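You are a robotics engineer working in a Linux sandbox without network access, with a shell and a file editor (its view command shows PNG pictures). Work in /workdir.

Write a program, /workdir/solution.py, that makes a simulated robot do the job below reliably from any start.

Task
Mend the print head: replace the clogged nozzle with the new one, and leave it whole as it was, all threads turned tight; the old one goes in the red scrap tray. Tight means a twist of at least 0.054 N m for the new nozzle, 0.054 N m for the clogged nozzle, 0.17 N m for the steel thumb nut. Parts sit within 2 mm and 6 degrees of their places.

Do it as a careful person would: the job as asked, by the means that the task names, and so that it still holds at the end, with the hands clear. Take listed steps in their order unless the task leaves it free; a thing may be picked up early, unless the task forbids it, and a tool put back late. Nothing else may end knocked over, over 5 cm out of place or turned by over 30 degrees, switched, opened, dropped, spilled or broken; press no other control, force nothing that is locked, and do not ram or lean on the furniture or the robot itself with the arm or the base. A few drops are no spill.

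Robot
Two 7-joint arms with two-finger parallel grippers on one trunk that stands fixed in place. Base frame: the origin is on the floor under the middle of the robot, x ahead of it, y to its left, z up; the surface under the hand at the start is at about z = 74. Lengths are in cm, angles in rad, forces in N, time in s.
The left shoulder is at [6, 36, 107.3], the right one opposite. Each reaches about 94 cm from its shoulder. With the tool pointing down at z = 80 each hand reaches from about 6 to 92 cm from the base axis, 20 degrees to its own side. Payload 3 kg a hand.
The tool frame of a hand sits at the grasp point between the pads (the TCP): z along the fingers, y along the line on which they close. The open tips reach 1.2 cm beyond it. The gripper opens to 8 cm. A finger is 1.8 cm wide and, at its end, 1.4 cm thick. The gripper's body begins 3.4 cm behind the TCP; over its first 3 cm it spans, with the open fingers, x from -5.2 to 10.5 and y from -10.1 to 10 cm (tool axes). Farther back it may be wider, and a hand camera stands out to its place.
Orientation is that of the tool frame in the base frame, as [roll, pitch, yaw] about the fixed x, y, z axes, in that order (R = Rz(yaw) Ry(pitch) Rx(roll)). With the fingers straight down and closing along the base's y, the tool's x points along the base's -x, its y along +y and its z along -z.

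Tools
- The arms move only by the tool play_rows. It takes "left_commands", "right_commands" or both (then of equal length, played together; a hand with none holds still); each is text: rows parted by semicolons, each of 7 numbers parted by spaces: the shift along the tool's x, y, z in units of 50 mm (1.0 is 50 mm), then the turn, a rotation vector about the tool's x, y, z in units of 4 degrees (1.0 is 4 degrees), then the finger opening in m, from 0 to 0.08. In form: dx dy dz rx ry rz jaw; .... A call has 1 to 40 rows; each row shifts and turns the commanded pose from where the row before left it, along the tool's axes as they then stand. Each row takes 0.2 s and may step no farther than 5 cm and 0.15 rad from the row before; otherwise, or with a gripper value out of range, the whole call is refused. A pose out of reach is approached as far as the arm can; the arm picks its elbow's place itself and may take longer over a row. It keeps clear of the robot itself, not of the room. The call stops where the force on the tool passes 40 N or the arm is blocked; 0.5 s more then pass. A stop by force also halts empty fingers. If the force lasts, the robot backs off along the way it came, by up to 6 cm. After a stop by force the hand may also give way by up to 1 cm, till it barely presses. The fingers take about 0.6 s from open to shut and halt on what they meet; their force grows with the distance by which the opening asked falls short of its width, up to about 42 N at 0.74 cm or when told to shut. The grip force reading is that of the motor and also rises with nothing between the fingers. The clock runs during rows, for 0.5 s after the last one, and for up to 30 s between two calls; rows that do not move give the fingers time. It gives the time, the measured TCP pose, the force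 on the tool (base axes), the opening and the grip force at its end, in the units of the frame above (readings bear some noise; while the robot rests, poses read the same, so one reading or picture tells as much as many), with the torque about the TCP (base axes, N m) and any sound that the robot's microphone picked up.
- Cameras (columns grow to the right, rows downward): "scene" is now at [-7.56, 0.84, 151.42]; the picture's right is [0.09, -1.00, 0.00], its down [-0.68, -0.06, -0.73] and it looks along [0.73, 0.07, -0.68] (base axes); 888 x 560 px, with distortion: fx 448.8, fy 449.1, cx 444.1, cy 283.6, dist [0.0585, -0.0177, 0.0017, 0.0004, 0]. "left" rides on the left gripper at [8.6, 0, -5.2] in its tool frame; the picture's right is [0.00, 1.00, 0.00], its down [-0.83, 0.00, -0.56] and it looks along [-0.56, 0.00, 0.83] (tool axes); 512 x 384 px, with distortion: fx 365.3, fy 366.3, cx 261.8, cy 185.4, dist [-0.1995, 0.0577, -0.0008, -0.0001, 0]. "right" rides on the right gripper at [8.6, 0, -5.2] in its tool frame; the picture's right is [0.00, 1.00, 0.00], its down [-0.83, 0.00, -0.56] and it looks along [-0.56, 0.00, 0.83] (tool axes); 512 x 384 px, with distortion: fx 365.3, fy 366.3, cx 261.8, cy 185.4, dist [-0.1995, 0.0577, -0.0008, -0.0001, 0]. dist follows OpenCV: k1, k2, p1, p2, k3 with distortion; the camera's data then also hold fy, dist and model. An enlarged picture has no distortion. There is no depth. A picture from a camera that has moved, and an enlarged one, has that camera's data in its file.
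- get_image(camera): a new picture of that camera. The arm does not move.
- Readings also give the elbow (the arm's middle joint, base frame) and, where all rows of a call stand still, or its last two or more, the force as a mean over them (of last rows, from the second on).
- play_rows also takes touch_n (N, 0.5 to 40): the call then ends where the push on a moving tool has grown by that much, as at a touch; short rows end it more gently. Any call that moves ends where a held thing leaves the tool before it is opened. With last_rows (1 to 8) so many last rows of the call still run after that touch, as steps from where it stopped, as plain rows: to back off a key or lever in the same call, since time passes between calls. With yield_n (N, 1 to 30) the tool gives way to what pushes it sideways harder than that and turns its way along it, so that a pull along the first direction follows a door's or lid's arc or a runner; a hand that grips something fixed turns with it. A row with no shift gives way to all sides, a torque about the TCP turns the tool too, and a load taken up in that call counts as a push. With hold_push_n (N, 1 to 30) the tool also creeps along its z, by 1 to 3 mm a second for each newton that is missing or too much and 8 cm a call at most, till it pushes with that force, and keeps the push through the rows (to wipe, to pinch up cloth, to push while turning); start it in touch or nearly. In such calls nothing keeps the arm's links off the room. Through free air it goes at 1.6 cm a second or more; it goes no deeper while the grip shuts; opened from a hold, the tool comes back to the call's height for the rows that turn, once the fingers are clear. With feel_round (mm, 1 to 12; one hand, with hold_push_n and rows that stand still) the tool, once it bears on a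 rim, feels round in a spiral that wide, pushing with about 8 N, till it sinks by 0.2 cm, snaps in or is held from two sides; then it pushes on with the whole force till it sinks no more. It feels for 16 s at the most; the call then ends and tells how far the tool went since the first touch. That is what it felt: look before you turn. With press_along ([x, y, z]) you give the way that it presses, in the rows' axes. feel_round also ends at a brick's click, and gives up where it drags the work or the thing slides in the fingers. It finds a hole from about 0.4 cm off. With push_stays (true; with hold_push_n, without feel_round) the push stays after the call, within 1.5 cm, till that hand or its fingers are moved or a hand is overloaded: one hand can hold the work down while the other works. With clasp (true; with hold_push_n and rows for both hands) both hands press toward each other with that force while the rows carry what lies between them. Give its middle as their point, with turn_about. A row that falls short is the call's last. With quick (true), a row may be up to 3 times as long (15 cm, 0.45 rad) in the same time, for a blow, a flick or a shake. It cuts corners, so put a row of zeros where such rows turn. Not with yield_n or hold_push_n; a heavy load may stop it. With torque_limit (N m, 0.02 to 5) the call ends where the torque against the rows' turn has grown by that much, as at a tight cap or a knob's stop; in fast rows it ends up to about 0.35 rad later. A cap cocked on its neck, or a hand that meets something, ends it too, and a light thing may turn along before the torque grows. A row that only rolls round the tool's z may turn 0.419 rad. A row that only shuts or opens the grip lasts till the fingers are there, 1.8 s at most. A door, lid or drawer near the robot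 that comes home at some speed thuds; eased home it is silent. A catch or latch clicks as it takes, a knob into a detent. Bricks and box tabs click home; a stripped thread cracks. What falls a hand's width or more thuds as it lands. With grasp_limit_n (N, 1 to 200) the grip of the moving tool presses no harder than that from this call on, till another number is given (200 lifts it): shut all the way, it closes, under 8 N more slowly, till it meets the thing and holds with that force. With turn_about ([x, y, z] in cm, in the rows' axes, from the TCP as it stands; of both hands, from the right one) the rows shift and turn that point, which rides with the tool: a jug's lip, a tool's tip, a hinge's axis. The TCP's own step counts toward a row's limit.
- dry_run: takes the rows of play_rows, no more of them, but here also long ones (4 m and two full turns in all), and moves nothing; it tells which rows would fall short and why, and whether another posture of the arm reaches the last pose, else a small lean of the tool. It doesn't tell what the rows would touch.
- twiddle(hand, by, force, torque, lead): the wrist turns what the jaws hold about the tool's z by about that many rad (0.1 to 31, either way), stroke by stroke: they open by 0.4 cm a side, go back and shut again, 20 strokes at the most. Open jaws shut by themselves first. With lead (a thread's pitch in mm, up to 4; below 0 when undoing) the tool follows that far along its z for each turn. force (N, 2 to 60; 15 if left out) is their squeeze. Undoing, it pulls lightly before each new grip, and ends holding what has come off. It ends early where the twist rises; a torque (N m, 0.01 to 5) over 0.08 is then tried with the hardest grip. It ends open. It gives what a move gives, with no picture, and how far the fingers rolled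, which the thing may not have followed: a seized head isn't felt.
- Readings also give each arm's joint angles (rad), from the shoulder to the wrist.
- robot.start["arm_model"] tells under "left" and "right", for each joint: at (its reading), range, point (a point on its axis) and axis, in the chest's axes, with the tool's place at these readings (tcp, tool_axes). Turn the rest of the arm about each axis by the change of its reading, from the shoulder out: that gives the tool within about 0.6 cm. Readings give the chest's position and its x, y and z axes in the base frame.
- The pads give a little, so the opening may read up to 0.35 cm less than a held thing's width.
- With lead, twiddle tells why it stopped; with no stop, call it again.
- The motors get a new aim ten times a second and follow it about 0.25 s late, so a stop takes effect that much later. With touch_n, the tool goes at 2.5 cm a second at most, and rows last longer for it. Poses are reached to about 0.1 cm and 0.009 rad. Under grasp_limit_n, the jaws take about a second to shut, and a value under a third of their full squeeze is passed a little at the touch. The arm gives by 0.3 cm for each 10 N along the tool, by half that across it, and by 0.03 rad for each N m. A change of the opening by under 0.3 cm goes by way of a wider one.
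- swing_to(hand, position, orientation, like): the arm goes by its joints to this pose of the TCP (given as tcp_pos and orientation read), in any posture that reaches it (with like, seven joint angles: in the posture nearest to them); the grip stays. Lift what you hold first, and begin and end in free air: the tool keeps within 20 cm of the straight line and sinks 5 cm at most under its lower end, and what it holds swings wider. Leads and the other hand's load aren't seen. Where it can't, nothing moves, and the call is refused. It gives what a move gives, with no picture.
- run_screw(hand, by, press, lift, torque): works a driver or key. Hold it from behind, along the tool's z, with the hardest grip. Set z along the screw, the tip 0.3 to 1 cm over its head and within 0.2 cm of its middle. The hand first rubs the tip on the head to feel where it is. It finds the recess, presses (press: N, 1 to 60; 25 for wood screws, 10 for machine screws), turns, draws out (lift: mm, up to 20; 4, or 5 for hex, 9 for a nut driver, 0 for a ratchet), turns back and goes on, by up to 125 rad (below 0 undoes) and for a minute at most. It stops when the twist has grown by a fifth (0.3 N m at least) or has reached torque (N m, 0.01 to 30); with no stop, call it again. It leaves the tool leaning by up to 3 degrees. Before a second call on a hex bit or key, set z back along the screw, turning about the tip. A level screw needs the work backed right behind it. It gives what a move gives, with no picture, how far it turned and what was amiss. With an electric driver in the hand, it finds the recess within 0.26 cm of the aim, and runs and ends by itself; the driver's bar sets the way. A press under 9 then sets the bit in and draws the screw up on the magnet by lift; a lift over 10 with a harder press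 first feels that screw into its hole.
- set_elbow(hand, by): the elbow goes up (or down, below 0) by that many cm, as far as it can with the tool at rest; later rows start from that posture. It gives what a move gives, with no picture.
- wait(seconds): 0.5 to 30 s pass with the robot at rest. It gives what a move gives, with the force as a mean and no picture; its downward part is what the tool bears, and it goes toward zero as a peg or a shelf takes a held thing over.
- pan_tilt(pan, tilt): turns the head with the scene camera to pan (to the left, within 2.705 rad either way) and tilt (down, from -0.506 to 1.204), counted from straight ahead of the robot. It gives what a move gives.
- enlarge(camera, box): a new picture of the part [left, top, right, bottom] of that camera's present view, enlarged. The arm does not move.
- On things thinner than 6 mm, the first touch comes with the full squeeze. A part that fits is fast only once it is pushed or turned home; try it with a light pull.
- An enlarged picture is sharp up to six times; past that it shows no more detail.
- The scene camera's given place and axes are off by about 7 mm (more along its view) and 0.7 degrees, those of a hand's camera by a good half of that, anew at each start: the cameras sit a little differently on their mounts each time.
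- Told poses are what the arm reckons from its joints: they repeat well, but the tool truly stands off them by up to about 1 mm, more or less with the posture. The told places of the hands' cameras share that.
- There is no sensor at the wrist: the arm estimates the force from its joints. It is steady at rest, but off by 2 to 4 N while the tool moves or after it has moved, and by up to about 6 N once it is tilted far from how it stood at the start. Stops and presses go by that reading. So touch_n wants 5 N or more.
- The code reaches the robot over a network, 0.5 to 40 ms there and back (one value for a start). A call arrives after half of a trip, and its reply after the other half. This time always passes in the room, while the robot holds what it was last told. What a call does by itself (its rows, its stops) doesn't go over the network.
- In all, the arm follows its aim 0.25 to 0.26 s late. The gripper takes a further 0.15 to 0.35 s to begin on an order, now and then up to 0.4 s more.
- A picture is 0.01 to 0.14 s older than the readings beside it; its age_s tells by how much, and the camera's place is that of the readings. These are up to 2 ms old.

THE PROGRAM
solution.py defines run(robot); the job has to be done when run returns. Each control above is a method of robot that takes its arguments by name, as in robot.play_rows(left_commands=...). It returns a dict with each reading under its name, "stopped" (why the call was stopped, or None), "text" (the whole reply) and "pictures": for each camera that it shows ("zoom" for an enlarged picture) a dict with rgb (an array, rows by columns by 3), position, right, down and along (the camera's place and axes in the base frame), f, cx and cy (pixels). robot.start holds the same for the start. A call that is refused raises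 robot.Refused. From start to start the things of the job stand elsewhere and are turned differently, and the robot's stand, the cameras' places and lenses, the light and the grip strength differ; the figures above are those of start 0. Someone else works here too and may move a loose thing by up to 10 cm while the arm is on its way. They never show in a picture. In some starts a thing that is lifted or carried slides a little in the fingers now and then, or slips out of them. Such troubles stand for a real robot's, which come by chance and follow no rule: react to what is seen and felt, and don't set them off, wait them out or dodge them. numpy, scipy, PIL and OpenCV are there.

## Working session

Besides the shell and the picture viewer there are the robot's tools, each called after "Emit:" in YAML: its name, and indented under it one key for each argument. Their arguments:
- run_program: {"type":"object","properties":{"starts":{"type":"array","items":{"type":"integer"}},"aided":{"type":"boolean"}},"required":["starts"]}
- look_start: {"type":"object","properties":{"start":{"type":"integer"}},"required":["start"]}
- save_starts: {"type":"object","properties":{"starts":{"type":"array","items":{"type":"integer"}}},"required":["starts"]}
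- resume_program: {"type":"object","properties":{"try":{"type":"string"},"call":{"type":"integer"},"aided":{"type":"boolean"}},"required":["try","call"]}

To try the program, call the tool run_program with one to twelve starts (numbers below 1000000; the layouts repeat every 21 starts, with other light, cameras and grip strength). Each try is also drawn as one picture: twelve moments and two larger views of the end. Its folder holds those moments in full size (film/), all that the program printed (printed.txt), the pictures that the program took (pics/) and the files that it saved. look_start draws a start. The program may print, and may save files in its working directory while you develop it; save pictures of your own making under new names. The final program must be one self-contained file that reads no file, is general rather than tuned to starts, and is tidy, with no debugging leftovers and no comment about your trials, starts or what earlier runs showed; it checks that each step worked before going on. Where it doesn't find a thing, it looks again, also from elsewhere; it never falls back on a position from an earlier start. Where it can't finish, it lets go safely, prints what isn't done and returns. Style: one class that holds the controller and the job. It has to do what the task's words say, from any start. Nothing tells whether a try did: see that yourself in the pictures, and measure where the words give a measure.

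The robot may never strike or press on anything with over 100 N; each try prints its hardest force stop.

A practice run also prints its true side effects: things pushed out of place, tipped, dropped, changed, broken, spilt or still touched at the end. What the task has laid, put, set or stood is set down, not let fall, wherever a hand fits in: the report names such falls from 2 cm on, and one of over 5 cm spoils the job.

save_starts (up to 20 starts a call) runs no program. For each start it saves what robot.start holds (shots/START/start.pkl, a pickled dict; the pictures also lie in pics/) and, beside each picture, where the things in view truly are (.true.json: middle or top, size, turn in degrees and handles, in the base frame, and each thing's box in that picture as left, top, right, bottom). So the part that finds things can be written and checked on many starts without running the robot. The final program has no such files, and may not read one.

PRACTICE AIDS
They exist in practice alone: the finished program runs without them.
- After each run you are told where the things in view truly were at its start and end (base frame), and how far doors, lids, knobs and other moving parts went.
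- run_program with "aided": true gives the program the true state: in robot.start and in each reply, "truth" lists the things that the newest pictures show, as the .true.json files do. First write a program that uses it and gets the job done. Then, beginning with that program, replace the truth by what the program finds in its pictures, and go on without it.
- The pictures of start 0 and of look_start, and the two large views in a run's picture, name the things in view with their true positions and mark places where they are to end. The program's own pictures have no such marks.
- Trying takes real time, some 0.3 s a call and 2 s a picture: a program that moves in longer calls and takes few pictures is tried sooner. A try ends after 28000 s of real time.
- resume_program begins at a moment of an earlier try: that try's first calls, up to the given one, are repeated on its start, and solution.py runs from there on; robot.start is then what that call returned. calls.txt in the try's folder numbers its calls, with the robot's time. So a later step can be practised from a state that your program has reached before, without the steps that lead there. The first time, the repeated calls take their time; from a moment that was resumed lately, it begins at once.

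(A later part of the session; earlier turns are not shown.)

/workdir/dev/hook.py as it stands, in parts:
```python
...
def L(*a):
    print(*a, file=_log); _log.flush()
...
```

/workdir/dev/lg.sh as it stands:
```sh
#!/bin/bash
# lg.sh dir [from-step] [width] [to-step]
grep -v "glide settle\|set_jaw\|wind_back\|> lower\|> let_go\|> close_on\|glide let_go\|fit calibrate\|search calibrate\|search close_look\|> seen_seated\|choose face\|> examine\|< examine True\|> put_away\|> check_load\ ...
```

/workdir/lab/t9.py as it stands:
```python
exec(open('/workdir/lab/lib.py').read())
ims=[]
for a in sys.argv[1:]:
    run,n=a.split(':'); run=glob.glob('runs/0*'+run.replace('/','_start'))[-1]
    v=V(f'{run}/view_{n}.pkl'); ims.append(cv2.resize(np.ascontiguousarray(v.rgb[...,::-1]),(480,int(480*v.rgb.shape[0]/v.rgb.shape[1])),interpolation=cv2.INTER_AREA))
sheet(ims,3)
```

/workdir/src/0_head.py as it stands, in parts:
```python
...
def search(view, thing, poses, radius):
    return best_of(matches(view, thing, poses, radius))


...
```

```bash
cd /workdir && echo "--- 46"; dev/lg.sh 032_start46 5 200 | grep -v "^ File\|^ ~\|^ try\|Traceback\|search verify" | head -70
```

```text
--- 46
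== 5 put on the NEW #156 t354 real 544
 choose plan_grasp 9504 right [73.1 -14. 77.5 ] yaw 70 pitch 0 roll 0 cost 0.0 room [2.5 2.2 2.9] spare 9.4
 fit look NEW v159 0.8 [73.1 -13.8 76.0] yaw -90 tilt 0.0 TRUE ([73.1, -13.8, 76.0], 25.0, 0)
 fit look NEW v162 0.8 [73.2 -13.8 76.0] yaw -90 tilt 0.0 TRUE ([73.1, -13.8, 76.0], 25.0, 0)
 choose set_in 36 right [76.0 0.8 82.7] yaw 70 pitch -0 roll -0 cost 0.0 room [1.0 7.5 3. ] spare 1.5
 INJECT NEW [75.5 -2.0 84.4]
 DROPPED #171 {'NEW': array([75.96, 0.84, 83.6])}
 < set_in False
 > find #171 t379 NEW
 stance NEW [174, 176] 0.7 [75.3 -2.3 77.6] yaw 68 tilt 90.0 TRUE ([75.2, -2.3, 77.5], -22.0, 89)
 choose plan_grasp 56 right [75.5 -1.6 78.4] yaw 68 pitch 10 roll 0 cost 7.4 room [0.1 3.0 3. ] spare -0.1
 choose plan_grasp 61 right [75.5 -1.7 78.4] yaw 68 pitch 5 roll 0 cost 7.3 room [0.1 3.1 3. ] spare 1.4
 fit look NEW v179 0.8 [75.3 -2.3 77.6] yaw 69 tilt 90.0 TRUE ([75.2, -2.3, 77.5], -22.0, 89)
 choose plan_grasp 70 right [75.6 -1.7 78.4] yaw 69 pitch 5 roll 0 cost 6.9 room [0.2 3.1 3. ] spare 1.3
 fit look NEW v182 0.5 [75.3 -2.3 77.6] yaw 71 tilt 90.0 TRUE ([75.2, -2.3, 77.5], -22.0, 89)
 choose set_in 36 None
 < set_in False
 > park #189 t405
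 choose park 3600 right [71.1 -17.5 75.6] yaw 40 pitch 5 roll 0 cost 16.0 room [2.9 0.3 1.7] spare 10.6
 < park False
 > find #193 t414 NEW
 scan NEW v196 4 ['0.4 [70.5 -18.1 74.7] yaw -50 tilt 90.0 TRUE ([70.6, -17.8, 74.7], -50.0, 90)
 scan NEW v197 1 ['0.4 [70.7 -18.0 74.7] yaw -50 tilt 90.0'] TRUE ([70.6, -17.8, 74.7], -50.0, 90)
 stance NEW [199, 201] 0.8 [70.7 -17.8 74.6] yaw 40 tilt 90.0 TRUE ([70.6, -17.8, 74.7], -50.0, 90)
 choose plan_grasp 56 right [71.2 -17.4 75.5] yaw 220 pitch 0 roll 0 cost 4.8 room [2.9 0.2 2.3] spare 11.8
 choose plan_grasp 78 right [71.2 -17.4 75.5] yaw 220 pitch -5 roll 0 cost 4.4 room [2.8 0.2 1.4] spare 10.2
 fit look NEW v204 0.7 [70.6 -18.0 74.6] yaw 42 tilt 90.0 TRUE ([70.6, -17.8, 74.7], -50.0, 90)
 choose plan_grasp 70 right [71.1 -17.5 75.5] yaw 220 pitch -5 roll 0 cost 4.4 room [2.8 0.2 1.4] spare 10.4
 fit look NEW v207 0.8 [70.5 -17.9 74.6] yaw 40 tilt 90.0 TRUE ([70.6, -17.8, 74.7], -50.0, 90)
 choose set_in 36 right [75.3 0.6 82.0] yaw 200 pitch 85 roll 0 cost 0.8 room [0.5 3.2 3. ] spare 11.7
 < set_in False
 > park #210 t439
 choose park 3600 right [71.1 -17.5 75.5] yaw 190 pitch -5 roll 0 cost 16.0 room [3. 0.2 1.9] spare 10.4
 < park False
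 > find #214 t446 NEW
 scan NEW v217 6 ['0.3 [75.8 1.6 74.7] yaw 50 tilt 90.0 TRUE ([70.5, -17.5, 74.7], -80.0, 90)
 scan NEW v218 2 ['0.3 [75.6 1.7 74.7] yaw 50 tilt 90.0 TRUE ([70.5, -17.5, 74.7], -80.0, 90)
 scan NEW v219 1 ['0.3 [70.4 -17.8 76.0] yaw -90 tilt 0.0'] TRUE ([70.5, -17.5, 74.7], -80.0, 90)
 stance NEW [223, 225] 0.7 [70.5 -17.6 74.8] yaw 10 tilt 90.0 TRUE ([70.5, -17.5, 74.7], -80.0, 90)
 choose plan_grasp 56 right [71.2 -17.5 75.7] yaw 190 pitch -10 roll 0 cost 2.7 room [3. 0.3 1.1] spare 8.4
 choose plan_grasp 61 right [71.2 -17.5 75.7] yaw 190 pitch -10 roll 0 cost 2.7 room [3. 0.3 1.1] spare 8.4
 fit look NEW v228 0.9 [70.6 -17.5 74.8] yaw 10 tilt 90.0 TRUE ([70.5, -17.5, 74.7], -80.0, 90)
 choose plan_grasp 61 right [71.4 -17.4 75.7] yaw 190 pitch -10 roll 0 cost 2.7 room [3. 0.3 1.2] spare 8.3
 fit look NEW v231 0.9 [70.5 -17.5 74.8] yaw 10 tilt 90.0 TRUE ([70.5, -17.5, 74.7], -80.0, 90)
 choose set_in 36 right [75.2 0.7 82.1] yaw 190 pitch 80 roll -0 cost 0.9 room [0.4 3.7 3. ] spare 12.0
 < set_in False
 > park #238 t479
 choose park 7200 right [71.1 -17.5 75.6 ] yaw 190 pitch -10 roll 0 cost 16.0 room [3. 0.2 1.0] spare 8.5
 < park False
 > find #242 t487 NEW
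 scan NEW v245 4 ['0.3 [70.1 -17.8 76.0] yaw -90 tilt 0.0 TRUE ([70.4, -17.6, 74.7], -80.0, 90)
 scan NEW v246 1 ['0.3 [70.3 -17.7 74.7] yaw -70 tilt 90.0'] TRUE ([70.4, -17.6, 74.7], -80.0, 90)
 scan NEW v247 2 ['0.3 [73.7 3.6 74.7] yaw -130 tilt 90.0 TRUE ([70.4, -17.6, 74.7], -80.0, 90)
 stance NEW [250, 252] 0.5 [74.5 2.7 74.7] yaw -231 tilt 33.6 TRUE ([70.4, -17.6, 74.7], -80.0, 90)
 stance NEW [254, 256] 0.5 [74.6 2.0 73.9] yaw 46 tilt 31.3 TRUE ([70.4, -17.6, 74.7], -80.0, 90)
 choose plan_grasp 480 right [74.3 2.1 75.6] yaw 152 pitch 20 roll 0 cost 17.9 room [-0.7 0.1 3. ] spare 4.6
 choose plan_grasp 90 right [74.4 2.0 75.6] yaw 152 pitch 20 roll 0 cost 17.9 room [-0.6 0.1 3. ] spare 4.5
 > drag #256 t510 NEW
 choose drag 1296 right [74. 1.9 76.7] yaw 120 pitch 0 roll 20 cost 8.2 room [-0.3 1.0 3. ] spare 7.8
 choose drag 1296 right [74. 1.9 76.7] yaw 120 pitch 0 roll 20 cost 8.2 room [-0.3 1.0 3. ] spare 7.8
 choose drag 1296 right [74. 1.9 76.7] yaw 120 pitch 0 roll 20 cost 8.2 room [-0.3 1.0 3. ] spare 7.8
 choose drag 1296 right [74. 1.9 76.7] yaw 120 pitch 0 roll 20 cost 8.2 room [-0.3 1.0 3. ] spare 7.8
 choose drag 1296 right [74. 1.9 76.7] yaw 120 pitch 0 roll 20 cost 8.2 room [-0.3 1.0 3. ] spare 7.8
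 choose drag 1296 right [74. 1.9 76.7] yaw 120 pitch 0 roll 20 cost 8.2 room [-0.3 1.0 3. ] spare 7.8
 if sought and self.in_seat(part) or (self.held or self.pick_up(part, sought)) and self.set_in():
 r = getattr(Repair, name)(s, *a, **k)
 return self.drag(part)
 r = getattr(Repair, name)(s, *a, **k)
 raise RuntimeError('there is no room to take the %s' % part.name)
RuntimeError: there is no room to take the NEW
```

```bash
cd /workdir && echo "--- 43"; dev/lg.sh 032_start43 6 210 | grep -v "^ File\|^ ~\|^ try\|Traceback\|search verify\|scan\|fit look" | head -70
```

```text
--- 43
== 6 put on the COVER #314 t607 real 732
 choose plan_grasp 9432 left [68.1 -2.0 76.0] yaw -110 pitch 0 roll 0 cost 0.0 room [1.4 0.8 2.9] spare 7.0
 choose set_in 36 left [76.1 5.9 81.5] yaw -110 pitch -0 roll -0 cost 0.0 room [0.8 6.2 3. ] spare 4.2
 fit check_load COVER v328 0.5 [76.1 5.9 84.1] yaw -135 tilt 0.9 TRUE ([76.1, 6.0, 84.2], -126.0, 0)
 #333 t634 glide lower [75.99, 6.0, 81.4] F [-3.5, -1.2, 2.7] w 2.4 T -0.2 TOUCH {'heard': 'snap'}
 fit seen_seated COVER v336 0.7 [76.1 5.9 80.6] yaw -90 tilt 0.2 TRUE ([76.0, 6.0, 80.7], -125.0, 0)
 < set_in True
== 7 put on the DUCT #336 t637 real 759
 choose plan_grasp 292 left [62.2 5.4 76.0] yaw -90 pitch 0 roll 0 cost 0.0 room [2.1 0.8 3. ] spare 15.7
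 choose plan_grasp 90 left [62.2 5.4 76.0] yaw -90 pitch 0 roll 0 cost 0.0 room [2.1 0.8 3. ] spare 15.7
 choose plan_grasp 90 left [62.2 5.5 76.0] yaw -90 pitch 0 roll 0 cost 0.0 room [2.1 0.8 3. ] spare 15.7
 choose set_in 1 left [76.5 5.9 82.1] yaw -90 pitch -0 roll 0 cost 0.0 room [1.5 6.9 3. ] spare 3.9
 INJECT DUCT [74.7 5.8 86.3]
 #352 t661 travel set_in [76.53, 5.83, 84.8] F [1.0, 1.1, -0.1] w 0.0 T 0.0 {'heard': 'thud'}
 DROPPED #353 {'DUCT': array([76.53, 5.88, 84.2])}
 < set_in False
 > find #353 t663 DUCT
 stance DUCT [356, 358] 0.0 [76.2 12.0 80.4] yaw 50 tilt 0.0 TRUE ([11.0, 28.1, 1.0], -159.0, 0)
 < examine False
 self.find(part)
 r = getattr(Repair, name)(s, *a, **k)
 raise RuntimeError('the %s was not found' % thing.name)
RuntimeError: the DUCT was not found
```

```bash
cd /workdir && echo "--- 51"; dev/lg.sh 032_start51 4 210 5 | grep -v "search verify" | head -40;  echo "--- 35"; dev/lg.sh 032_start35 1 210 7 | grep -v "search verify\|scan\|fit look\|pick_up False\|> find" | head -80
```

```text
--- 51
== 4 take off the OLD #115 t273 real 494
 > unscrew #115 t273 OLD
 > scrap #141 t341
 choose scrap 144 left [76.9 26.9 77.4] yaw 60 pitch 35 roll 0 cost 1.7 room [0.9 1.8 3. ] spare 2.7
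 INJECT OLD [76.9 26.9 87.3]
 #142 t346 travel scrap [76.82, 26.86, 87.3] F [0.4, -0.1, 0.2] w 0.0 T 0.0 {'heard': 'thud'}
 DROPPED #143 {'OLD': array([76.69, 26.83, 86.4])}
 < scrap False
 > find #143 t348 OLD
 scan OLD v146 15 ['0.3 [81.2 26.2 74.7] yaw 10 tilt 90.0 TRUE ([80.5, 28.3, 75.2], -8.0, 90)
 stance OLD [153, 155] 0.4 [80. 27.2 74.6] yaw -10 tilt 33.4 TRUE ([80.5, 28.3, 75.2], -8.0, 90)
 stance OLD [157, 159] 0.3 [80.4 27.1 74.6] yaw 7 tilt 29.5 TRUE ([80.5, 28.3, 75.2], -8.0, 90)
 < examine False
 scan OLD v161 16 ['0.3 [76.1 10.3 79.8] yaw -10 tilt 90.0 TRUE ([80.5, 28.3, 75.2], -8.0, 90)
 scan OLD v171 6 ['0.3 [81.9 28.0 74.7] yaw -230 tilt 90.0 TRUE ([80.5, 28.3, 75.2], -8.0, 90)
 stance OLD [177, 179] 0.3 [80.4 28.5 75.2] yaw 82 tilt 90.0 TRUE ([80.5, 28.3, 75.2], -8.0, 90)
 stance OLD [182, 184] 0.8 [80.5 28.4 75.2] yaw 80 tilt 90.0 TRUE ([80.5, 28.3, 75.2], -8.0, 90)
 < put_away False
 choose plan_grasp 56 left [80.4 27.8 76.0] yaw -100 pitch 0 roll 0 cost 1.0 room [0.4 0.8 3. ] spare 5.0
 choose plan_grasp 78 left [80.4 27.8 76.0] yaw -100 pitch 0 roll 0 cost 1.0 room [0.4 0.8 3. ] spare 5.0
 fit look OLD v187 0.8 [80.4 28.4 75.2] yaw 81 tilt 90.0 TRUE ([80.5, 28.3, 75.2], -8.0, 90)
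 choose plan_grasp 78 left [80.3 27.8 76.0] yaw -99 pitch 0 roll 0 cost 1.1 room [0.4 0.8 3. ] spare 5.1
 fit look OLD v190 0.8 [80.4 28.5 75.2] yaw 82 tilt 90.0 TRUE ([80.5, 28.3, 75.2], -8.0, 90)
 < lower 1.63
 > miss #194 t437 OLD
 < pick_up False
 > find #196 t439 OLD
 scan OLD v200 2 ['0.3 [80.8 28.3 75.1] yaw -190 tilt 90.0 TRUE ([80.7, 28.2, 75.1], -8.0, 90)
 stance OLD [206, 208] 0.3 [80.4 27.4 74.7] yaw 6 tilt 23.6 TRUE ([80.7, 28.2, 75.1], -8.0, 90)
 stance OLD [210, 212] 0.6 [80.7 28.3 75.1] yaw -98 tilt 90.0 TRUE ([80.7, 28.2, 75.1], -8.0, 90)
 < put_away False
 choose plan_grasp 56 left [80.6 27.7 76.0] yaw 82 pitch 0 roll 0 cost 1.8 room [0.4 0.8 3. ] spare 4.8
 choose plan_grasp 78 left [80.7 27.7 76.0] yaw 82 pitch 0 roll -5 cost 1.7 room [0.5 0.6 3. ] spare 3.0
 fit look OLD v215 0.9 [80.7 28.3 75.1] yaw -99 tilt 90.0 TRUE ([80.7, 28.2, 75.1], -8.0, 90)
 choose plan_grasp 52 left [80.6 27.7 76.0] yaw 81 pitch 0 roll -5 cost 1.7 room [0.5 0.6 3. ] spare 3.0
 fit look OLD v218 0.9 [80.6 28.3 75.1] yaw -98 tilt 90.0 TRUE ([80.7, 28.2, 75.1], -8.0, 90)
 < lower 1.75
 > miss #222 t485 OLD
 < pick_up False
 > find #224 t487 OLD
--- 35
== 1 take off the NUT #50 t145 real 360
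 > unscrew #50 t145 NUT
 > park #104 t268
 choose park 14400 left [68.1 -4.9 75.9] yaw -10 pitch -0 roll 0 cost 4.7 room [1.4 0.7 3. ] spare 5.5
 < park True
== 2 take off the DUCT #108 t278 real 491
 > pull_off #108 t278 DUCT
 choose pull_off 2 left [76.4 6.1 82.2] yaw -90 pitch 0 roll 0 cost 2.0 room [1.5 7. 3. ] spare 4.0
 > park #117 t291
 choose park 11376 left [62.0 5.4 76.0] yaw -90 pitch 0 roll 0 cost 7.4 room [2.2 0.8 2.9] spare 15.9
 < park True
== 3 take off the COVER #121 t299 real 510
 > pull_off #121 t299 COVER
 choose pull_off 36 left [76.0 6.0 81.5] yaw -70 pitch 0 roll 0 cost 2.0 room [0.8 6.3 3. ] spare 4.4
 #131 t316 glide pull_off [75.93, 6.1, 85.7] F [-0.9, -0.2, -1.3] w 2.5 T -0.1 {'heard': 'pop'}
 > park #131 t316
 choose park 14400 left [66.4 14.5 75.9] yaw -70 pitch -0 roll 0 cost 5.1 room [1.8 0.6 3. ] spare 15.5
 INJECT COVER [67.4 13.6 78.6]
 DROPPED #133 {'COVER': array([66.49, 14.56, 76.8])}
 < park False
 stance COVER [140, 142] 0.8 [67.8 12.3 75.1] yaw -90 tilt 0.0 TRUE ([67.8, 12.3, 75.1], -88.0, 0)
 < put_away True
== 4 take off the OLD #142 t335 real 546
 > unscrew #142 t335 OLD
 > scrap #170 t407
 choose scrap 144 left [76.7 22.1 77.3] yaw 60 pitch 35 roll 0 cost 1.8 room [0.9 1.8 3. ] spare 2.8
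 < scrap True
== 5 put on the NEW #176 t416 real 604
 choose plan_grasp 9504 right [91.6 -13.2 77.5] yaw 140 pitch 50 roll 20 cost 9.3 room [3. 0.5 0.5 ] spare -0.2
 choose plan_grasp 243 right [91.7 -13.2 77.3] yaw 140 pitch 50 roll 20 cost 7.5 room [3. 0.2 0.4] spare -0.3
 choose plan_grasp 243 right [91.8 -13.2 77.3] yaw 140 pitch 50 roll 20 cost 7.7 room [3. 0.2 0.3] spare -0.4
 < close_on False
 > miss #191 t440 NEW
 stance NEW [200, 202] 0.6 [89.1 -11.4 74.6] yaw -190 tilt 90.0 TRUE ([89.3, -11.4, 74.8], 79.0, 90)
 choose plan_grasp 56 right [87.9 -11.2 75.6] yaw 170 pitch 40 roll 0 cost 19.4 room [3. 0.0 -1.0] spare 2.3
 choose plan_grasp 12 right [87.9 -11.2 75.6] yaw 170 pitch 40 roll 0 cost 19.4 room [3. 0.0 -1.0] spare 2.3
 choose plan_grasp 12 right [88.0 -11.1 75.6] yaw 170 pitch 40 roll 0 cost 19.1 room [3. 0.0 -0.9] spare 2.2
 < lower 2.68
 > miss #212 t482 NEW
 stance NEW [220, 222] 0.7 [89.1 -11.4 74.6] yaw -190 tilt 90.0 TRUE ([89.3, -11.4, 74.8], 79.0, 90)
 choose plan_grasp 56 right [88.1 -11.2 75.6 ] yaw -10 pitch -30 roll 0 cost 23.4 room [3. 0.0 -1.3] spare 1.0
 choose plan_grasp 13 right [88.2 -11.3 75.6] yaw -10 pitch -30 roll 0 cost 21.8 room [3. 0.1 -1.4] spare 0.9
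 choose plan_grasp 13 right [88.5 -11.2 75.6] yaw -11 pitch -30 roll 0 cost 21.6 room [3. 0.1 -1.4] spare 0.6
 < lower 3.20
 > miss #232 t514 NEW
 stance NEW [240, 242] 0.8 [89.1 -11.4 74.6] yaw -191 tilt 90.0 TRUE ([89.3, -11.4, 74.8], 79.0, 90)
 choose plan_grasp 56 right [88.0 -11.2 75.6] yaw 169 pitch 40 roll 0 cost 20.6 room [3. 0.1 -1.0] spare 2.2
 choose plan_grasp 12 right [88.3 -11.3 75.6] yaw 169 pitch 45 roll 0 cost 20.2 room [3. 0.1 -1.0] spare 2.3
 choose plan_grasp 12 right [88.3 -11.2 75.6] yaw 170 pitch 45 roll 0 cost 20.3 room [3. 0.1 -1.1] spare 2.3
 #253 t549 glide lower [88.3, -11.23, 78.0] F [-1.0, -1.3, 3.9] w 2.3 T 0.0 stopped in row 3 (right hand): the force on the tool passed its limit at 40 N (the readings are from after the stop); the commanded po
 #254 t550 glide lower [88.2, -11.29, 77.5] F [-0.9, -1.9, 4.1] w 2.3 T 0.0 stopped in row 3 (right hand): the force on the tool passed its limit at 40 N (the readings are from after the stop); the commanded po
 < lower 1.88
 > miss #254 t550 NEW
 stance NEW [262, 265] 0.8 [89.1 -11.4 74.7 ] yaw -11 tilt 90.0 TRUE ([89.3, -11.4, 74.8], 79.0, 90)
 choose plan_grasp 56 right [87.9 -11.2 75.7 ] yaw 169 pitch 40 roll 0 cost 22.1 room [3. 0.1 -0.9] spare 2.3
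 choose plan_grasp 12 right [87.9 -11.2 75.7 ] yaw 169 pitch 40 roll 0 cost 22.1 room [3. 0.1 -0.9] spare 2.3
 > drag #265 t570 NEW
 choose drag 1296 None
 choose drag 1296 right [88.0 -11.2 76.3] yaw 130 pitch 20 roll 20 cost 7.3 room [3. 0.4 0.1] spare 1.2
 < lower 0.35
 stance NEW [278, 280] 0.7 [89.2 -11.1 74.6] yaw -191 tilt 90.0 TRUE ([89.3, -11.2, 74.7], 76.0, 90)
 choose plan_grasp 56 right [88.1 -10.8 75.6] yaw 169 pitch 40 roll 0 cost 17.5 room [3. 0.1 -0.9] spare 2.0
 choose plan_grasp 12 right [88.3 -10.9 75.6] yaw 169 pitch 40 roll 0 cost 15.5 room [3. 0.1 -0.7] spare 1.8
 choose plan_grasp 12 right [88.4 -10.9 75.6] yaw 169 pitch 40 roll 0 cost 15.7 room [3. 0.1 -0.8] spare 1.7
 < lower 0.62
 > miss #291 t634 NEW
 stance NEW [299, 301] 0.8 [89.3 -11.1 74.5] yaw -192 tilt 90.0 TRUE ([89.3, -11.2, 74.7], 76.0, 90)
 choose plan_grasp 56 right [88.3 -10.9 75.5] yaw -12 pitch -30 roll 0 cost 23.4 room [3. 0.0 -1.1] spare 0.6
 choose plan_grasp 14 right [88.4 -10.9 75.6] yaw -12 pitch -30 roll 0 cost 20.3 room [3. 0.1 -1.1] spare 0.5
 choose plan_grasp 14 right [88.6 -10.9 75.6] yaw -14 pitch -30 roll 0 cost 20.5 room [3. 0.1 -1.1] spare 0.2
 #310 t664 glide lower [88.66, -11.05, 78.4] F [0.1, -0.6, 3.5] w 2.2 T 0.0 stopped in row 3 (right hand): the force on the tool passed its limit at 40 N (the readings are from after the stop); the commanded po
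 < lower 2.76
 > miss #311 t666 NEW
 stance NEW [319, 321] 0.8 [89.2 -11.1 74.6] yaw -192 tilt 90.0 TRUE ([89.3, -11.2, 74.7], 76.0, 90)
 choose plan_grasp 56 right [88.1 -10.9 75.6] yaw 168 pitch 40 roll 0 cost 21.4 room [3. 0.0 -0.9] spare 2.0
 choose plan_grasp 12 right [88.3 -10.9 75.6] yaw 168 pitch 40 roll 0 cost 19.5 room [3. 0.0 -0.7] spare 1.8
 choose plan_grasp 12 right [88.3 -10.9 75.6] yaw 167 pitch 35 roll 0 cost 19.3 room [3. 0.1 -0.8] spare 1.2
 #329 t698 glide lower [88.33, -10.81, 77.0] F [-2.2, -0.5, 3.1] w 2.2 T -0.1 stopped in row 7 (right hand): the force on the tool passed its limit at 40 N (the readings are from after the stop); the commanded 
 choose set_in 36 right [75.9 5.0 82.3] yaw 90 pitch -55 roll -0 cost 0.9 room [0.5 2.7 2.7] spare 4.9
 fit check_load NEW v337 0.8 [75.9 6.1 82.9] yaw 0 tilt 1.3 TRUE ([76.0, 6.0, 83.0], -4.0, 0)
```

```bash
cd /workdir && sed -n '/^== 5/,/> miss/p' runs/032_start35/log.txt | cut -c1-200; grep -n "" runs/032_start35/calls.txt | sed -n 178,192p | tr '\n' ' '; ls runs/032_start35/view_* | sed 's/.*view_//; s/.pkl//' | sort -n | awk '$1>176 && $1<260' | tr '\n' ' '; python3 lab/t9.py 32/35:180 32/35:184 32/35:195 32/35:200 32/35:202 32/35:209
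```

```text
== 5 put on the new nozzle #176 t416 real 604
  > pick_up #176 t416 new nozzle
    choose plan_grasp 9504 right [ 91.67 -13.26  77.57] yaw 140 pitch 50 roll 20 cost 9.33 room [3.   0.52 0.5 ] spare -0.2 1.3s
    choose plan_grasp 243 right [ 91.77 -13.23  77.34] yaw 140 pitch 50 roll 20 cost 7.51 room [3.   0.29 0.44] spare -0.3 0.1s
      search close_look new nozzle 0.53
      fit look new nozzle v182 0.89 moved [ 0.06 -0.06  0.  ] [ 92.35 -13.38  75.99] yaw -90 tilt 0.0 TRUE ([92.4, -13.4, 76.0], -5.0, 0)
      fit look new nozzle v182 0.89 moved [0.05 0.05 0.  ] [ 92.35 -13.39  75.99] yaw -90 tilt 0.0 TRUE ([92.4, -13.4, 76.0], -5.0, 0)
      search verify new nozzle 0.51
    choose plan_grasp 243 right [ 91.83 -13.29  77.34] yaw 140 pitch 50 roll 20 cost 7.75 room [3.   0.29 0.38] spare -0.4 0.1s
      search close_look new nozzle 0.50
      fit look new nozzle v185 0.86 moved [-0.07 -0.03  0.  ] [ 92.27 -13.42  75.99] yaw -90 tilt 0.0 TRUE ([92.4, -13.4, 76.0], -5.0, 0)
      fit look new nozzle v185 0.85 moved [ 0.03 -0.02  0.  ] [ 92.27 -13.42  75.99] yaw -90 tilt 0.0 TRUE ([92.4, -13.4, 76.0], -5.0, 0)
      search verify new nozzle 0.48
  > lower #187 t435
  < lower 0.0014539599649765478
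  > close_on #190 t439 new nozzle
  < close_on False
  > miss #191 t440 new nozzle
178:178 422.2 s play_rows 179:179 423.9 s play_rows 180:180 430.3 s play_rows 181:181 431.0 s play_rows 182:182 431.0 s enlarge 183:183 432.0 s play_rows 184:184 433.1 s play_rows 185:185 433.1 s enlarge 186:186 434.0 s play_rows 187:187 434.7 s play_rows 188:188 437.0 s play_rows 189:189 437.8 s play_rows 190:190 438.7 s play_rows 191:191 440.0 s play_rows 192:192 441.2 s play_rows 182 185 197 198 200 202 205 208 217 218 220 222 225 228 237 238 240 242 246 249 259 Traceback (most recent call last):
  File "/workdir/lab/t9.py", line 5, in <module>
    v=V(f'{run}/view_{n}.pkl'); ims.append(cv2.resize(np.ascontiguousarray(v.rgb[...,::-1]),(480,int(480*v.rgb.shape[0]/v.rgb.shape[1])),interpolation=cv2.INTER_AREA))
  File "<string>", line 21, in V
  File "<string>", line 4, in load
FileNotFoundError: [Errno 2] No such file or directory: 'runs/032_start35/view_180.pkl'
```

```bash
cd /workdir && python3 lab/t9.py 32/35:182 32/35:185 32/35:197 32/35:200 32/35:202 32/35:208 && cat > solution.py <<'E'
def run(robot):
    s=robot.start
    print(s['right_gripper_width'], s['right_tcp_pos'], s['right_orientation'], s['right_joint angles'])
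    o=robot.get_image(camera='right')
    print([t for t in o.get('truth',[]) if 'new' in t['name']])
    o=robot.enlarge(camera='right',box=[170,130,350,265])
E
```

```text
(no output)
```

Emit:
resume_program:
  try: "032_start35"
  call: 190
  aided: true

```text
start 35: the program ran to its end; ended at 439 s after 2 calls; force stops 0; side effects: none; picture: runs/033_start35/film.png
truly, at the start (base frame, cm): cooling duct middle [76.4, 5.2, 81.2], turned -90.0 degrees; new nozzle middle [92.4, -13.4, 76.0], turned -5.0 degrees; silicone heater cover middle [76.0, 6.0, 80.7], turned -90.0 degrees; steel thumb nut middle [76.0, 1.0, 81.5], turned -90.0 degrees; clogged nozzle middle [76.0, 6.0, 80.4], turned -90.0 degrees; red scrap tray top [77.0, 21.5, 74.4], turned -90.0 degrees; printed plant pot middle [65.0, -24.0, 76.4], turned -90.0 degrees; printed impeller middle [65.0, -33.0, 75.3], turned -70.0 degrees; shipping label middle [84.2, -29.3, 81.5], turned -45.0 degrees; label feeder middle [86.1, -27.4, 77.7], turned -45.0 degrees; red scrap tray middle [77.0, 21.5, 75.2], turned -90.0 degrees; small shipping carton left bottom flap middle [64.5, -48.0, 74.8], turned to 0.0 degrees (shut 90.0, open 0.0); small shipping carton left wall middle [73.0, -48.0, 74.8], turned to 2.0 degrees (shut 90.0, open 0.0); small shipping carton front bottom flap middle [64.1, -51.5, 74.2], turned to 0.0 degrees (shut 90.0, open 0.0); small shipping carton middle [73.0, -51.5, 74.2], turned -90.0 degrees; small shipping carton left top flap middle [81.5, -48.0, 74.8], turned to 0.0 degrees (shut 90.0, open 0.0)
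truly, at the end (base frame, cm): cooling duct middle [62.1, 4.6, 75.0], turned -91.0 degrees; new nozzle middle [89.3, -11.4, 74.8], turned 79.0 degrees; silicone heater cover middle [67.8, 12.3, 75.1], turned -88.0 degrees; steel thumb nut middle [68.1, -5.1, 74.9], turned 2.0 degrees; clogged nozzle middle [76.6, 22.0, 75.1], turned -29.0 degrees; red scrap tray top [77.0, 21.5, 74.4], turned -90.0 degrees; label feeder middle [86.1, -27.4, 77.7], turned -45.0 degrees; shipping label middle [84.2, -29.3, 81.5], turned -45.0 degrees; leaflet middle [105.9, 10.3, 87.3], turned -92.0 degrees; printed plant pot middle [65.0, -24.0, 76.4], turned -90.0 degrees; printed impeller middle [65.0, -33.0, 75.3], turned -70.0 degrees; small shipping carton left top flap middle [81.5, -48.0, 74.8], turned to 0.0 degrees (shut 90.0, open 0.0); red scrap tray middle [77.0, 21.5, 75.2], turned -90.0 degrees; small shipping carton left wall middle [73.0, -48.0, 74.8], turned to 2.0 degrees (shut 90.0, open 0.0)
truly, parts that move: small shipping carton left bottom flap turns from 90 (shut) to 0 (open) degrees: 0 at the start, 0 to 0 on the way, 0 at the end; small shipping carton left wall turns from 90 (shut) to 0 (open) degrees: 2 at the start, 2 to 2 on the way, 2 at the end; small shipping carton front bottom flap turns from 90 (shut) to 0 (open) degrees: 0 at the start, 0 to 0 on the way, 0 at the end; small shipping carton left top flap turns from 90 (shut) to 0 (open) degrees: 0 at the start, 0 to 0 on the way, 0 at the end; small shipping carton front top flap turns from 90 (shut) to 0 (open) degrees: 0 at the start, 0 to 0 on the way, 0 at the end
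2.31 [91.57, -13.36, 77.45] [-2.559, -0.812, -1.128] [0.312, 1.587, -0.019, 0.443, -1.126, 0.611, -1.148]
[{'name': 'new nozzle', 'centre': [89.3, -11.4, 74.8], 'size': [1.5, 1.5, 4.0], 'yaw': 79.0, 'tilt': 90, 'foot_top_z': [73.8, 75.7]}]
```

Emit:
resume_program:
  try: "032_start35"
  call: 191
  aided: true

```text
start 35: the program ran to its end; ended at 440 s after 2 calls; force stops 0; side effects: none; picture: runs/034_start35/film.png
truly, at the start (base frame, cm): cooling duct middle [76.4, 5.2, 81.2], turned -90.0 degrees; new nozzle middle [92.4, -13.4, 76.0], turned -5.0 degrees; silicone heater cover middle [76.0, 6.0, 80.7], turned -90.0 degrees; steel thumb nut middle [76.0, 1.0, 81.5], turned -90.0 degrees; clogged nozzle middle [76.0, 6.0, 80.4], turned -90.0 degrees; red scrap tray top [77.0, 21.5, 74.4], turned -90.0 degrees; printed plant pot middle [65.0, -24.0, 76.4], turned -90.0 degrees; printed impeller middle [65.0, -33.0, 75.3], turned -70.0 degrees; shipping label middle [84.2, -29.3, 81.5], turned -45.0 degrees; label feeder middle [86.1, -27.4, 77.7], turned -45.0 degrees; red scrap tray middle [77.0, 21.5, 75.2], turned -90.0 degrees; small shipping carton left bottom flap middle [64.5, -48.0, 74.8], turned to 0.0 degrees (shut 90.0, open 0.0); small shipping carton left wall middle [73.0, -48.0, 74.8], turned to 2.0 degrees (shut 90.0, open 0.0); small shipping carton front bottom flap middle [64.1, -51.5, 74.2], turned to 0.0 degrees (shut 90.0, open 0.0); small shipping carton middle [73.0, -51.5, 74.2], turned -90.0 degrees; small shipping carton left top flap middle [81.5, -48.0, 74.8], turned to 0.0 degrees (shut 90.0, open 0.0)
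truly, at the end (base frame, cm): cooling duct middle [62.1, 4.6, 75.0], turned -91.0 degrees; new nozzle middle [89.3, -11.4, 74.8], turned 79.0 degrees; silicone heater cover middle [67.8, 12.3, 75.1], turned -88.0 degrees; steel thumb nut middle [68.1, -5.1, 74.9], turned 2.0 degrees; clogged nozzle middle [76.6, 22.0, 75.1], turned -29.0 degrees; red scrap tray top [77.0, 21.5, 74.4], turned -90.0 degrees; label feeder middle [86.1, -27.4, 77.7], turned -45.0 degrees; shipping label middle [84.2, -29.3, 81.5], turned -45.0 degrees; leaflet middle [105.9, 10.3, 87.3], turned -92.0 degrees; printed plant pot middle [65.0, -24.0, 76.4], turned -90.0 degrees; printed impeller middle [65.0, -33.0, 75.3], turned -70.0 degrees; small shipping carton left top flap middle [81.5, -48.0, 74.8], turned to 0.0 degrees (shut 90.0, open 0.0); red scrap tray middle [77.0, 21.5, 75.2], turned -90.0 degrees; small shipping carton left wall middle [73.0, -48.0, 74.8], turned to 2.0 degrees (shut 90.0, open 0.0)
truly, parts that move: small shipping carton left bottom flap turns from 90 (shut) to 0 (open) degrees: 0 at the start, 0 to 0 on the way, 0 at the end; small shipping carton left wall turns from 90 (shut) to 0 (open) degrees: 2 at the start, 2 to 2 on the way, 2 at the end; small shipping carton front bottom flap turns from 90 (shut) to 0 (open) degrees: 0 at the start, 0 to 0 on the way, 0 at the end; small shipping carton left top flap turns from 90 (shut) to 0 (open) degrees: 0 at the start, 0 to 0 on the way, 0 at the end
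1.08 [91.5, -13.38, 77.47] [-2.508, -0.819, -1.161] [0.321, 1.515, -0.065, 0.567, -1.197, 0.56, -1.016]
[{'name': 'new nozzle', 'centre': [89.3, -11.4, 74.8], 'size': [1.5, 1.5, 4.0], 'yaw': 79.0, 'tilt': 90, 'foot_top_z': [73.8, 75.7]}]
```

```bash
cd /workdir && grep -B3 DROPPED runs/032_start46/log.txt | cut -c1-160 | head -5; echo "--- 49"; dev/lg.sh 032_start49 1 175 9 | grep -v "search verify\|scan\|fit look\|pick_up False\|> find\|fit seen" | awk '{k=$1" "$2; if (k=="choose plan_grasp" && p==k) next; p=k; print}' | head -120
```

```text
    choose park 9072 right [62.11  0.52 76.03] yaw 90 pitch 0 roll 0 cost 7.56 room [2.28 0.79 3.  ] spare 12.8 0.0s
    carry cooling duct 10 top 86
   #100 t239 travel lower_load [62.05, 0.47, 77.45] F [0.5, 0.1, -0.6] w 2.57 T 0.06 SLIP 
  DROPPED #101 {'cooling duct': array([62.05,  0.49, 76.86])}
--
--- 49
== 1 take off the NUT #32 t96 real 323
 > unscrew #32 t96 NUT
 > park #84 t214
 choose park 14400 left [68.0 -0.0 75.8] yaw -20 pitch -0 roll 0 cost 4.7 room [0.9 0.6 3. ] spare 8.2
 < park True
== 2 take off the DUCT #88 t222 real 441
 > pull_off #88 t222 DUCT
 choose pull_off 2 left [76.5 10.9 82.2] yaw -90 pitch 0 roll 0 cost 2.0 room [1.5 7. 3. ] spare 5.7
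 > park #95 t235
 choose park 7920 left [62.1 10.4 76.0] yaw -90 pitch 0 roll 0 cost 7.7 room [2.2 0.8 3. ] spare 18.0
 < park True
== 3 take off the COVER #99 t243 real 457
 > pull_off #99 t243 COVER
 choose pull_off 36 left [76.1 10.9 81.5] yaw -70 pitch 0 roll 0 cost 2.0 room [0.8 6.3 3. ] spare 6.0
 #107 t257 glide pull_off [76.2, 11.02, 85.8] F [-0.8, -0.2, 0.1] w 2.5 T -0.3 {'heard': 'pop'}
 > park #107 t257
 choose park 14400 left [66.7 19.4 75.9] yaw -70 pitch 0 roll 0 cost 5.3 room [2.0 0.7 3. ] spare 16.8
 < park True
== 4 take off the OLD #111 t265 real 477
 > unscrew #111 t265 OLD
 > scrap #138 t331
 choose scrap 144 left [77.3 26.6 77.4] yaw 60 pitch 35 roll 0 cost 1.7 room [1.0 1.9 3. ] spare 2.2
 < lower -0.10
 < scrap True
== 5 put on the NEW #145 t343 real 540
 choose plan_grasp 9504 left [87.1 20.5 77.5] yaw -20 pitch -20 roll 0 cost 0.9 room [2.1 2.0 1.9] spare 3.2
 choose set_in 36 left [75.9 11.0 82.8] yaw -30 pitch -15 roll 0 cost 0.0 room [0.8 7.3 3. ] spare 11.1
 INJECT NEW [81.9 16.1 83.3]
 DROPPED #157 {'NEW': array([79.42, 13.89, 83.6])}
 < set_in False
 stance NEW [167, 169] 0.8 [78.1 19.1 74.8] yaw 4 tilt 90.0 TRUE ([77.9, 19.2, 74.8], 95.0, 90)
 choose plan_grasp 56 left [76.9 19.0 75.8] yaw -176 pitch 50 roll 0 cost 15.3 room [-0.5 0.3 3. ] spare 15.0
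 > drag #169 t377 NEW
 choose drag 1296 left [77.4 19.1 76.6] yaw 80 pitch 0 roll 0 cost 1.2 room [0.6 1.4 3. ] spare 6.5
 #173 t398 press f [78.9, 19.08, 76.6] F [-1.9, 0.1, 1.7] w 0.3 T -0.0 stopped in row 5 (left hand): the force on the tool passed its limit at 40 N (the readings are from afte
 stance NEW [183, 185] 0.8 [78.2 19.0 74.8] yaw 4 tilt 90.0 TRUE ([78.1, 19.1, 74.7], 95.0, 90)
 choose plan_grasp 56 left [77. 18.9 75.7] yaw -176 pitch 50 roll 0 cost 15.8 room [-0.6 0.2 3. ] spare 14.9
 > drag #185 t411 NEW
 choose drag 1296 left [77.6 19.3 76.5] yaw -90 pitch -20 roll 0 cost 1.1 room [0.5 1.1 3. ] spare 7.4
 < lower 0.10
 #189 t429 press f [82.71, 19.37, 75.4] F [0.3, 1.6, 0.0] w 0.1 T -0.0 stopped in row 13 (left hand): the force on the tool passed its limit at 40 N (the readings are from aft
 stance NEW [198, 200] 0.7 [78.7 19. 74.8] yaw -1 tilt 90.0 TRUE ([78.6, 19.0, 74.7], 86.0, 90)
 choose plan_grasp 56 left [77.4 19.0 75.8] yaw -181 pitch 50 roll 0 cost 15.6 room [-0.6 0.3 3. ] spare 14.4
 > drag #200 t442 NEW
 choose drag 1296 left [78.1 19.3 76.6] yaw -90 pitch -20 roll 0 cost 1.7 room [0.5 1.1 3. ] spare 6.9
 stance NEW [214, 216] 0.7 [79.0 18.7 74.7] yaw -18 tilt 90.0 TRUE ([78.9, 18.9, 74.7], 73.0, 90)
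 choose plan_grasp 56 left [78.0 19.1 75.7] yaw -18 pitch -30 roll 0 cost 13.9 room [-0.5 0.2 3. ] spare 13.1
 > drag #216 t475 NEW
 choose drag 1296 left [78.3 19.3 76.5] yaw -80 pitch -20 roll 0 cost 2.3 room [0.2 1.0 3. ] spare 7.7
 < lower 0.22
 #221 t494 press f [80.98, 19.34, 76.7] F [0.0, 0.8, 1.9] w 0.4 T 0.0 stopped in row 8 (left hand): the force on the tool passed its limit at 40 N (the readings are from after
 stance NEW [230, 232] 0.7 [79.6 18.7 74.8] yaw -38 tilt 90.0 TRUE ([79.6, 18.8, 74.7], 55.0, 90)
 choose plan_grasp 56 left [78.9 19.3 75.7] yaw -38 pitch -20 roll 0 cost 12.0 room [-0.5 0.2 3. ] spare 10.0
 > drag #232 t506 NEW
 choose drag 1296 left [78.8 19.2 76.6 ] yaw 80 pitch 0 roll 20 cost 4.6 room [0.0 0.9 3. ] spare 10.8
 < lower 0.23
 stance NEW [246, 248] 0.8 [80.6 18.4 74.8] yaw -36 tilt 90.0 TRUE ([80.5, 18.5, 74.7], 54.0, 90)
 choose plan_grasp 56 left [79.7 19.1 75.8 ] yaw -36 pitch -30 roll 0 cost 12.2 room [-0.4 0.2 3. ] spare 11.0
 > drag #248 t544 NEW
 choose drag 1296 left [79.8 19.1 76.6] yaw 40 pitch 0 roll 20 cost 5.4 room [-0.1 0.9 3. ] spare 8.7
 choose drag 1296 left [80. 19.2 76.6] yaw 20 pitch 0 roll 20 cost 5.2 room [-0.0 0.9 3. ] spare 7.1
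 < lower 0.22
 stance NEW [265, 267] 0.9 [82.0 17.9 74.8] yaw -250 tilt 90.0 TRUE ([81.9, 18.0, 74.8], 20.0, 90)
 choose plan_grasp 56 left [81.7 18.8 75.7] yaw -70 pitch -20 roll 0 cost 4.0 room [0.1 0.2 3. ] spare 5.1
 choose set_in 36 left [75.4 10.2 82.2] yaw -130 pitch 70 roll -0 cost 1.1 room [0.4 4.8 2.2] spare 8.3
 fit check_load NEW v282 0.5 [76.0 10.9 83.0] yaw -38 tilt 2.0 TRUE ([76.2, 11.0, 83.3], -12.0, 1)
 < lower 1.47
 fit check_load NEW v289 0.5 [76.1 10.9 82.9] yaw -39 tilt 0.5 TRUE ([76.2, 11.1, 83.2], -12.0, 2)
 < lower 1.28
 fit check_load NEW v297 0.4 [76.1 11.0 83.0] yaw -39 tilt 1.0 TRUE ([76.2, 11.1, 83.2], -12.0, 1)
 < lower 1.43
 fit check_load NEW v304 0.4 [76.1 11.0 83.0] yaw -39 tilt 1.2 TRUE ([76.3, 11.1, 83.3], -12.0, 4)
 < lower 1.15
 fit check_load NEW v312 0.5 [76.1 10.9 82.9] yaw -38 tilt 0.9 TRUE ([76.3, 11.1, 83.5], -12.0, 8)
 < lower 0.57
 < seen_seated False
 < set_in False
 stance NEW [323, 325] 0.1 [70.3 9.5 79.5] yaw -0 tilt 90.0 TRUE ([68.2, 6.2, 74.8], -79.0, 90)
 < examine False
 stance NEW [332, 334] 0.8 [68.2 6.1 74.8] yaw 11 tilt 90.0 TRUE ([68.2, 6.2, 74.8], -79.0, 90)
 choose plan_grasp 56 left [69. 6.3 75.6] yaw -169 pitch -10 roll 0 cost 3.3 room [0.5 0.3 3. ] spare 7.3
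 choose set_in 36 left [75.3 10.8 82.1] yaw -170 pitch 80 roll -0 cost 0.8 room [0.4 3.7 3. ] spare 16.2
 < set_in False
 > park #347 t689
 choose park 7200 left [74.0 -4.3 75.5] yaw -70 pitch -10 roll 0 cost 15.2 room [2.8 0.1 1.1] spare 3.2
 INJECT NEW [73.6 -3.5 77.5]
 DROPPED #349 {'NEW': array([74.06, -4.5 , 76.2])}
 < park False
 stance NEW [360, 362] 0.8 [74.2 -4.7 74.8] yaw -253 tilt 90.0 TRUE ([74.2, -4.7, 74.8], 17.0, 90)
 choose plan_grasp 56 left [74.0 -3.9 75.7] yaw -73 pitch -20 roll 0 cost 1.5 room [1.5 0.3 1.1] spare 5.1
 choose set_in 36 left [75.5 10.3 82.2 ] yaw -130 pitch 70 roll 0 cost 1.3 room [0.4 4.8 2.2] spare 8.3
 fit check_load NEW v376 0.4 [76.1 10.9 83. ] yaw -31 tilt 1.1 TRUE ([76.3, 11.0, 83.2], -46.0, 0)
 < lower 0.80
 < seen_seated False
 < set_in False
 stance NEW [387, 389] 0.9 [76.5 11.3 82.0] yaw -73 tilt 22.0 TRUE ([76.5, 11.4, 81.9], -53.0, 21)
 choose plan_grasp 500 left [76.9 11.6 83.4 ] yaw -143 pitch -20 roll 0 cost 0.3 room [1.0 7.9 3. ] spare 1.2
 choose set_in 36 left [76.1 11. 82.8] yaw -140 pitch 2 roll 0 cost 0.0 room [1.1 7.5 3. ] spare 6.6
 fit check_load NEW v402 0.4 [76.2 11.0 83.1] yaw -68 tilt 3.0 TRUE ([76.2, 11.1, 83.0], -54.0, 3)
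 < set_in True
 > tighten #409 t786 NEW
 < tighten True
== 6 put on the COVER #443 t865 real 998
 choose plan_grasp 9432 left [66.7 19.4 76.0] yaw -70 pitch 0 roll 0 cost 0.0 room [2.1 0.8 3. ] spare 16.8
 stance COVER [455, 458] 0.7 [61.5 27.6 75.2] yaw -90 tilt 0.0 TRUE ([61.4, 27.7, 75.1], -83.0, 0)
 choose plan_grasp 9432 left [61.5 27.6 76.1 ] yaw -60 pitch 0 roll 0 cost 0.0 room [3. 0.8 3. ] spare 23.4
 choose set_in 36 left [76.1 10.9 81.5] yaw -70 pitch -0 roll -0 cost 0.0 room [0.8 6.3 3. ] spare 6.1
 INJECT COVER [68.8 19.2 86.4]
 #472 t907 travel set_in [71.3, 16.59, 86.5] F [-1.3, 0.9, -0.8] w 0.0 T -0.0 {'heard': 'thud'}
 DROPPED #473 {'COVER': array([71.3 , 16.59, 85.9])}
 < set_in False
 stance COVER [479, 481] 0.7 [67.4 18.2 75.3] yaw 15 tilt 90.0 TRUE ([67.3, 18.3, 75.3], -75.0, 90)
 choose plan_grasp 324 left [66.8 18.1 75.8] yaw 15 pitch -30 roll 0 cost 2.4 room [2.1 0.3 3. ] spare 22.2
 choose set_in 36 left [76.3 11.5 80.9] yaw 70 pitch 55 roll 0 cost 1.0 room [0.5 5.2 3. ] spare 2.7
 fit check_load COVER v495 0.5 [76.3 10.9 84.0] yaw -204 tilt 0.3 TRUE ([76.2, 10.9, 84.4], -35.0, 0)
 < lower 1.08
 #502 t963 press f [76.18, 11.66, 80.7] F [2.2, -1.0, 1.1] w 2.4 T -0.1 stopped in row 2 (left hand): it sank and bears again, or is held from two sides; the commanded pose is
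 fit check_load COVER v505 0.3 [76.0 10.9 84.0] yaw -204 tilt 0.7 TRUE ([76.0, 10.8, 84.0], -35.0, 0)
 < lower 1.17
 #509 t980 press f [76.32, 12.1, 80.8] F [2.6, -1.0, 1.3] w 2.4 T -0.3 stopped in row 2 (left hand): it sank and bears again, or is held from two sides; the commanded pose is 
```

```bash
cd /workdir && cat > lab/t20.py <<'E'
import glob,re
for d in sorted(glob.glob('runs/0[23]*')):
    try: L=open(d+'/log.txt').read().split('\n')
    except: continue
    for i,l in enumerate(L):
        m=re.search(r'choose set_in \d+ (\w+) .* yaw (\S+) pitch (\S+) roll (\S+)',l)
        if m and (abs(float(m.group(3)))>25 or abs(float(m.group(4)))>8):
            out=[];name=''
            for k in L[i+1:]:
                t=re.search(r'fit check_load (.*) v(\d+) (\S+)',k)
                if t: name=t.group(1); out.append('v%s:%s'%(t.group(2),t.group(3)))
                t=re.search(r'< lower (\S+)',k)
                if t: out.append('L%.1f'%float(t.group(1)))
                if '> press' in k: out.append('P')
                if 'DROPPED' in k: out.append('DROP')
                if '< set_in' in k: out.append(k.split()[-1]); break
            if name: print(d[5:],name.split()[-1],m.group(1),'yaw',m.group(2),'pitch',m.group(3),'roll',m.group(4),' '.join(out))
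E
python3 lab/t20.py; cat lab/t11.py; python3 lab/t11.py 32/49:282:new 32/49:376:new 32/49:495:heater
```

```text
024_start14 nozzle right yaw 200 pitch 40 roll 0 v350:0.85 L-0.1 False
024_start4 nozzle right yaw 140 pitch 70 roll 0 v279:0.85 L-0.1 True
024_start9 nut left yaw -140 pitch 50 roll 0 v336:0.33 L-0.3 True
025_start33 duct right yaw 135 pitch -35 roll 0 v337:0.57 L-0.2 True
028_start29 nozzle right yaw 100 pitch 70 roll 0 v222:0.48 L1.8 v230:0.76 L1.7 v238:0.79 L1.7 v246:0.92 L-0.1 True
028_start35 nozzle right yaw 140 pitch 48 roll 0 v248:0.58 L1.5 v256:0.55 L0.8 True
028_start41 nozzle left yaw -140 pitch 70 roll 0 v195:0.49 L1.7 v203:0.78 L0.2 True
029_start23 nozzle right yaw 20 pitch -18 roll 21 v165:0.85 L0.1 True
029_start35 nozzle right yaw 30 pitch -40 roll 0 v229:0.73 L-0.1 True
029_start38 nut left yaw -130 pitch 55 roll -0 v307:0.86 L-0.1 True
032_start35 nozzle right yaw 90 pitch -55 roll -0 v337:0.86 L-0.0 True
032_start43 nozzle left yaw -50 pitch -40 roll 0 v272:0.75 L0.0 True
032_start49 nozzle left yaw -130 pitch 70 roll -0 v282:0.52 L1.5 v289:0.56 L1.3 v297:0.45 L1.4 v304:0.46 L1.2 v312:0.52 L0.6 False
032_start49 nozzle left yaw -130 pitch 70 roll 0 v376:0.49 L0.8 False
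032_start49 cover left yaw 70 pitch 55 roll 0 v495:0.52 L1.1 P v505:0.39 L1.2 P v512:0.38 L1.8 v519:0.32 L2.9 v528:0.42 L2.3 v537:0.42 L1.6 v546:0.52 L1.4 v555:0.47 L1.9 False
exec(open('/workdir/lab/lib.py').read())
ims=[]
for a in sys.argv[1:]:
    run,n,name=a.split(':'); run=glob.glob('runs/0*'+run.replace('/','_start'))[-1]
    v=V(f'{run}/view_{n}.pkl'); thing,p0,p,_,_,v.pose,v.blockers=load(f'{run}/fit_{n}_{name}.pkl')
    im=draw(v,thing,p,s=2,step=.08)
    try:
        h=load(f'{run}/fit_{n}_print.pkl'); v.blockers=h[6]; draw(v,h[0],h[2],im,col=(255,0,255),step=.1)
    except: pass
    ims.append(cv2.resize(im,(760,570),interpolation=cv2.INTER_AREA))
sheet(ims,2)
```

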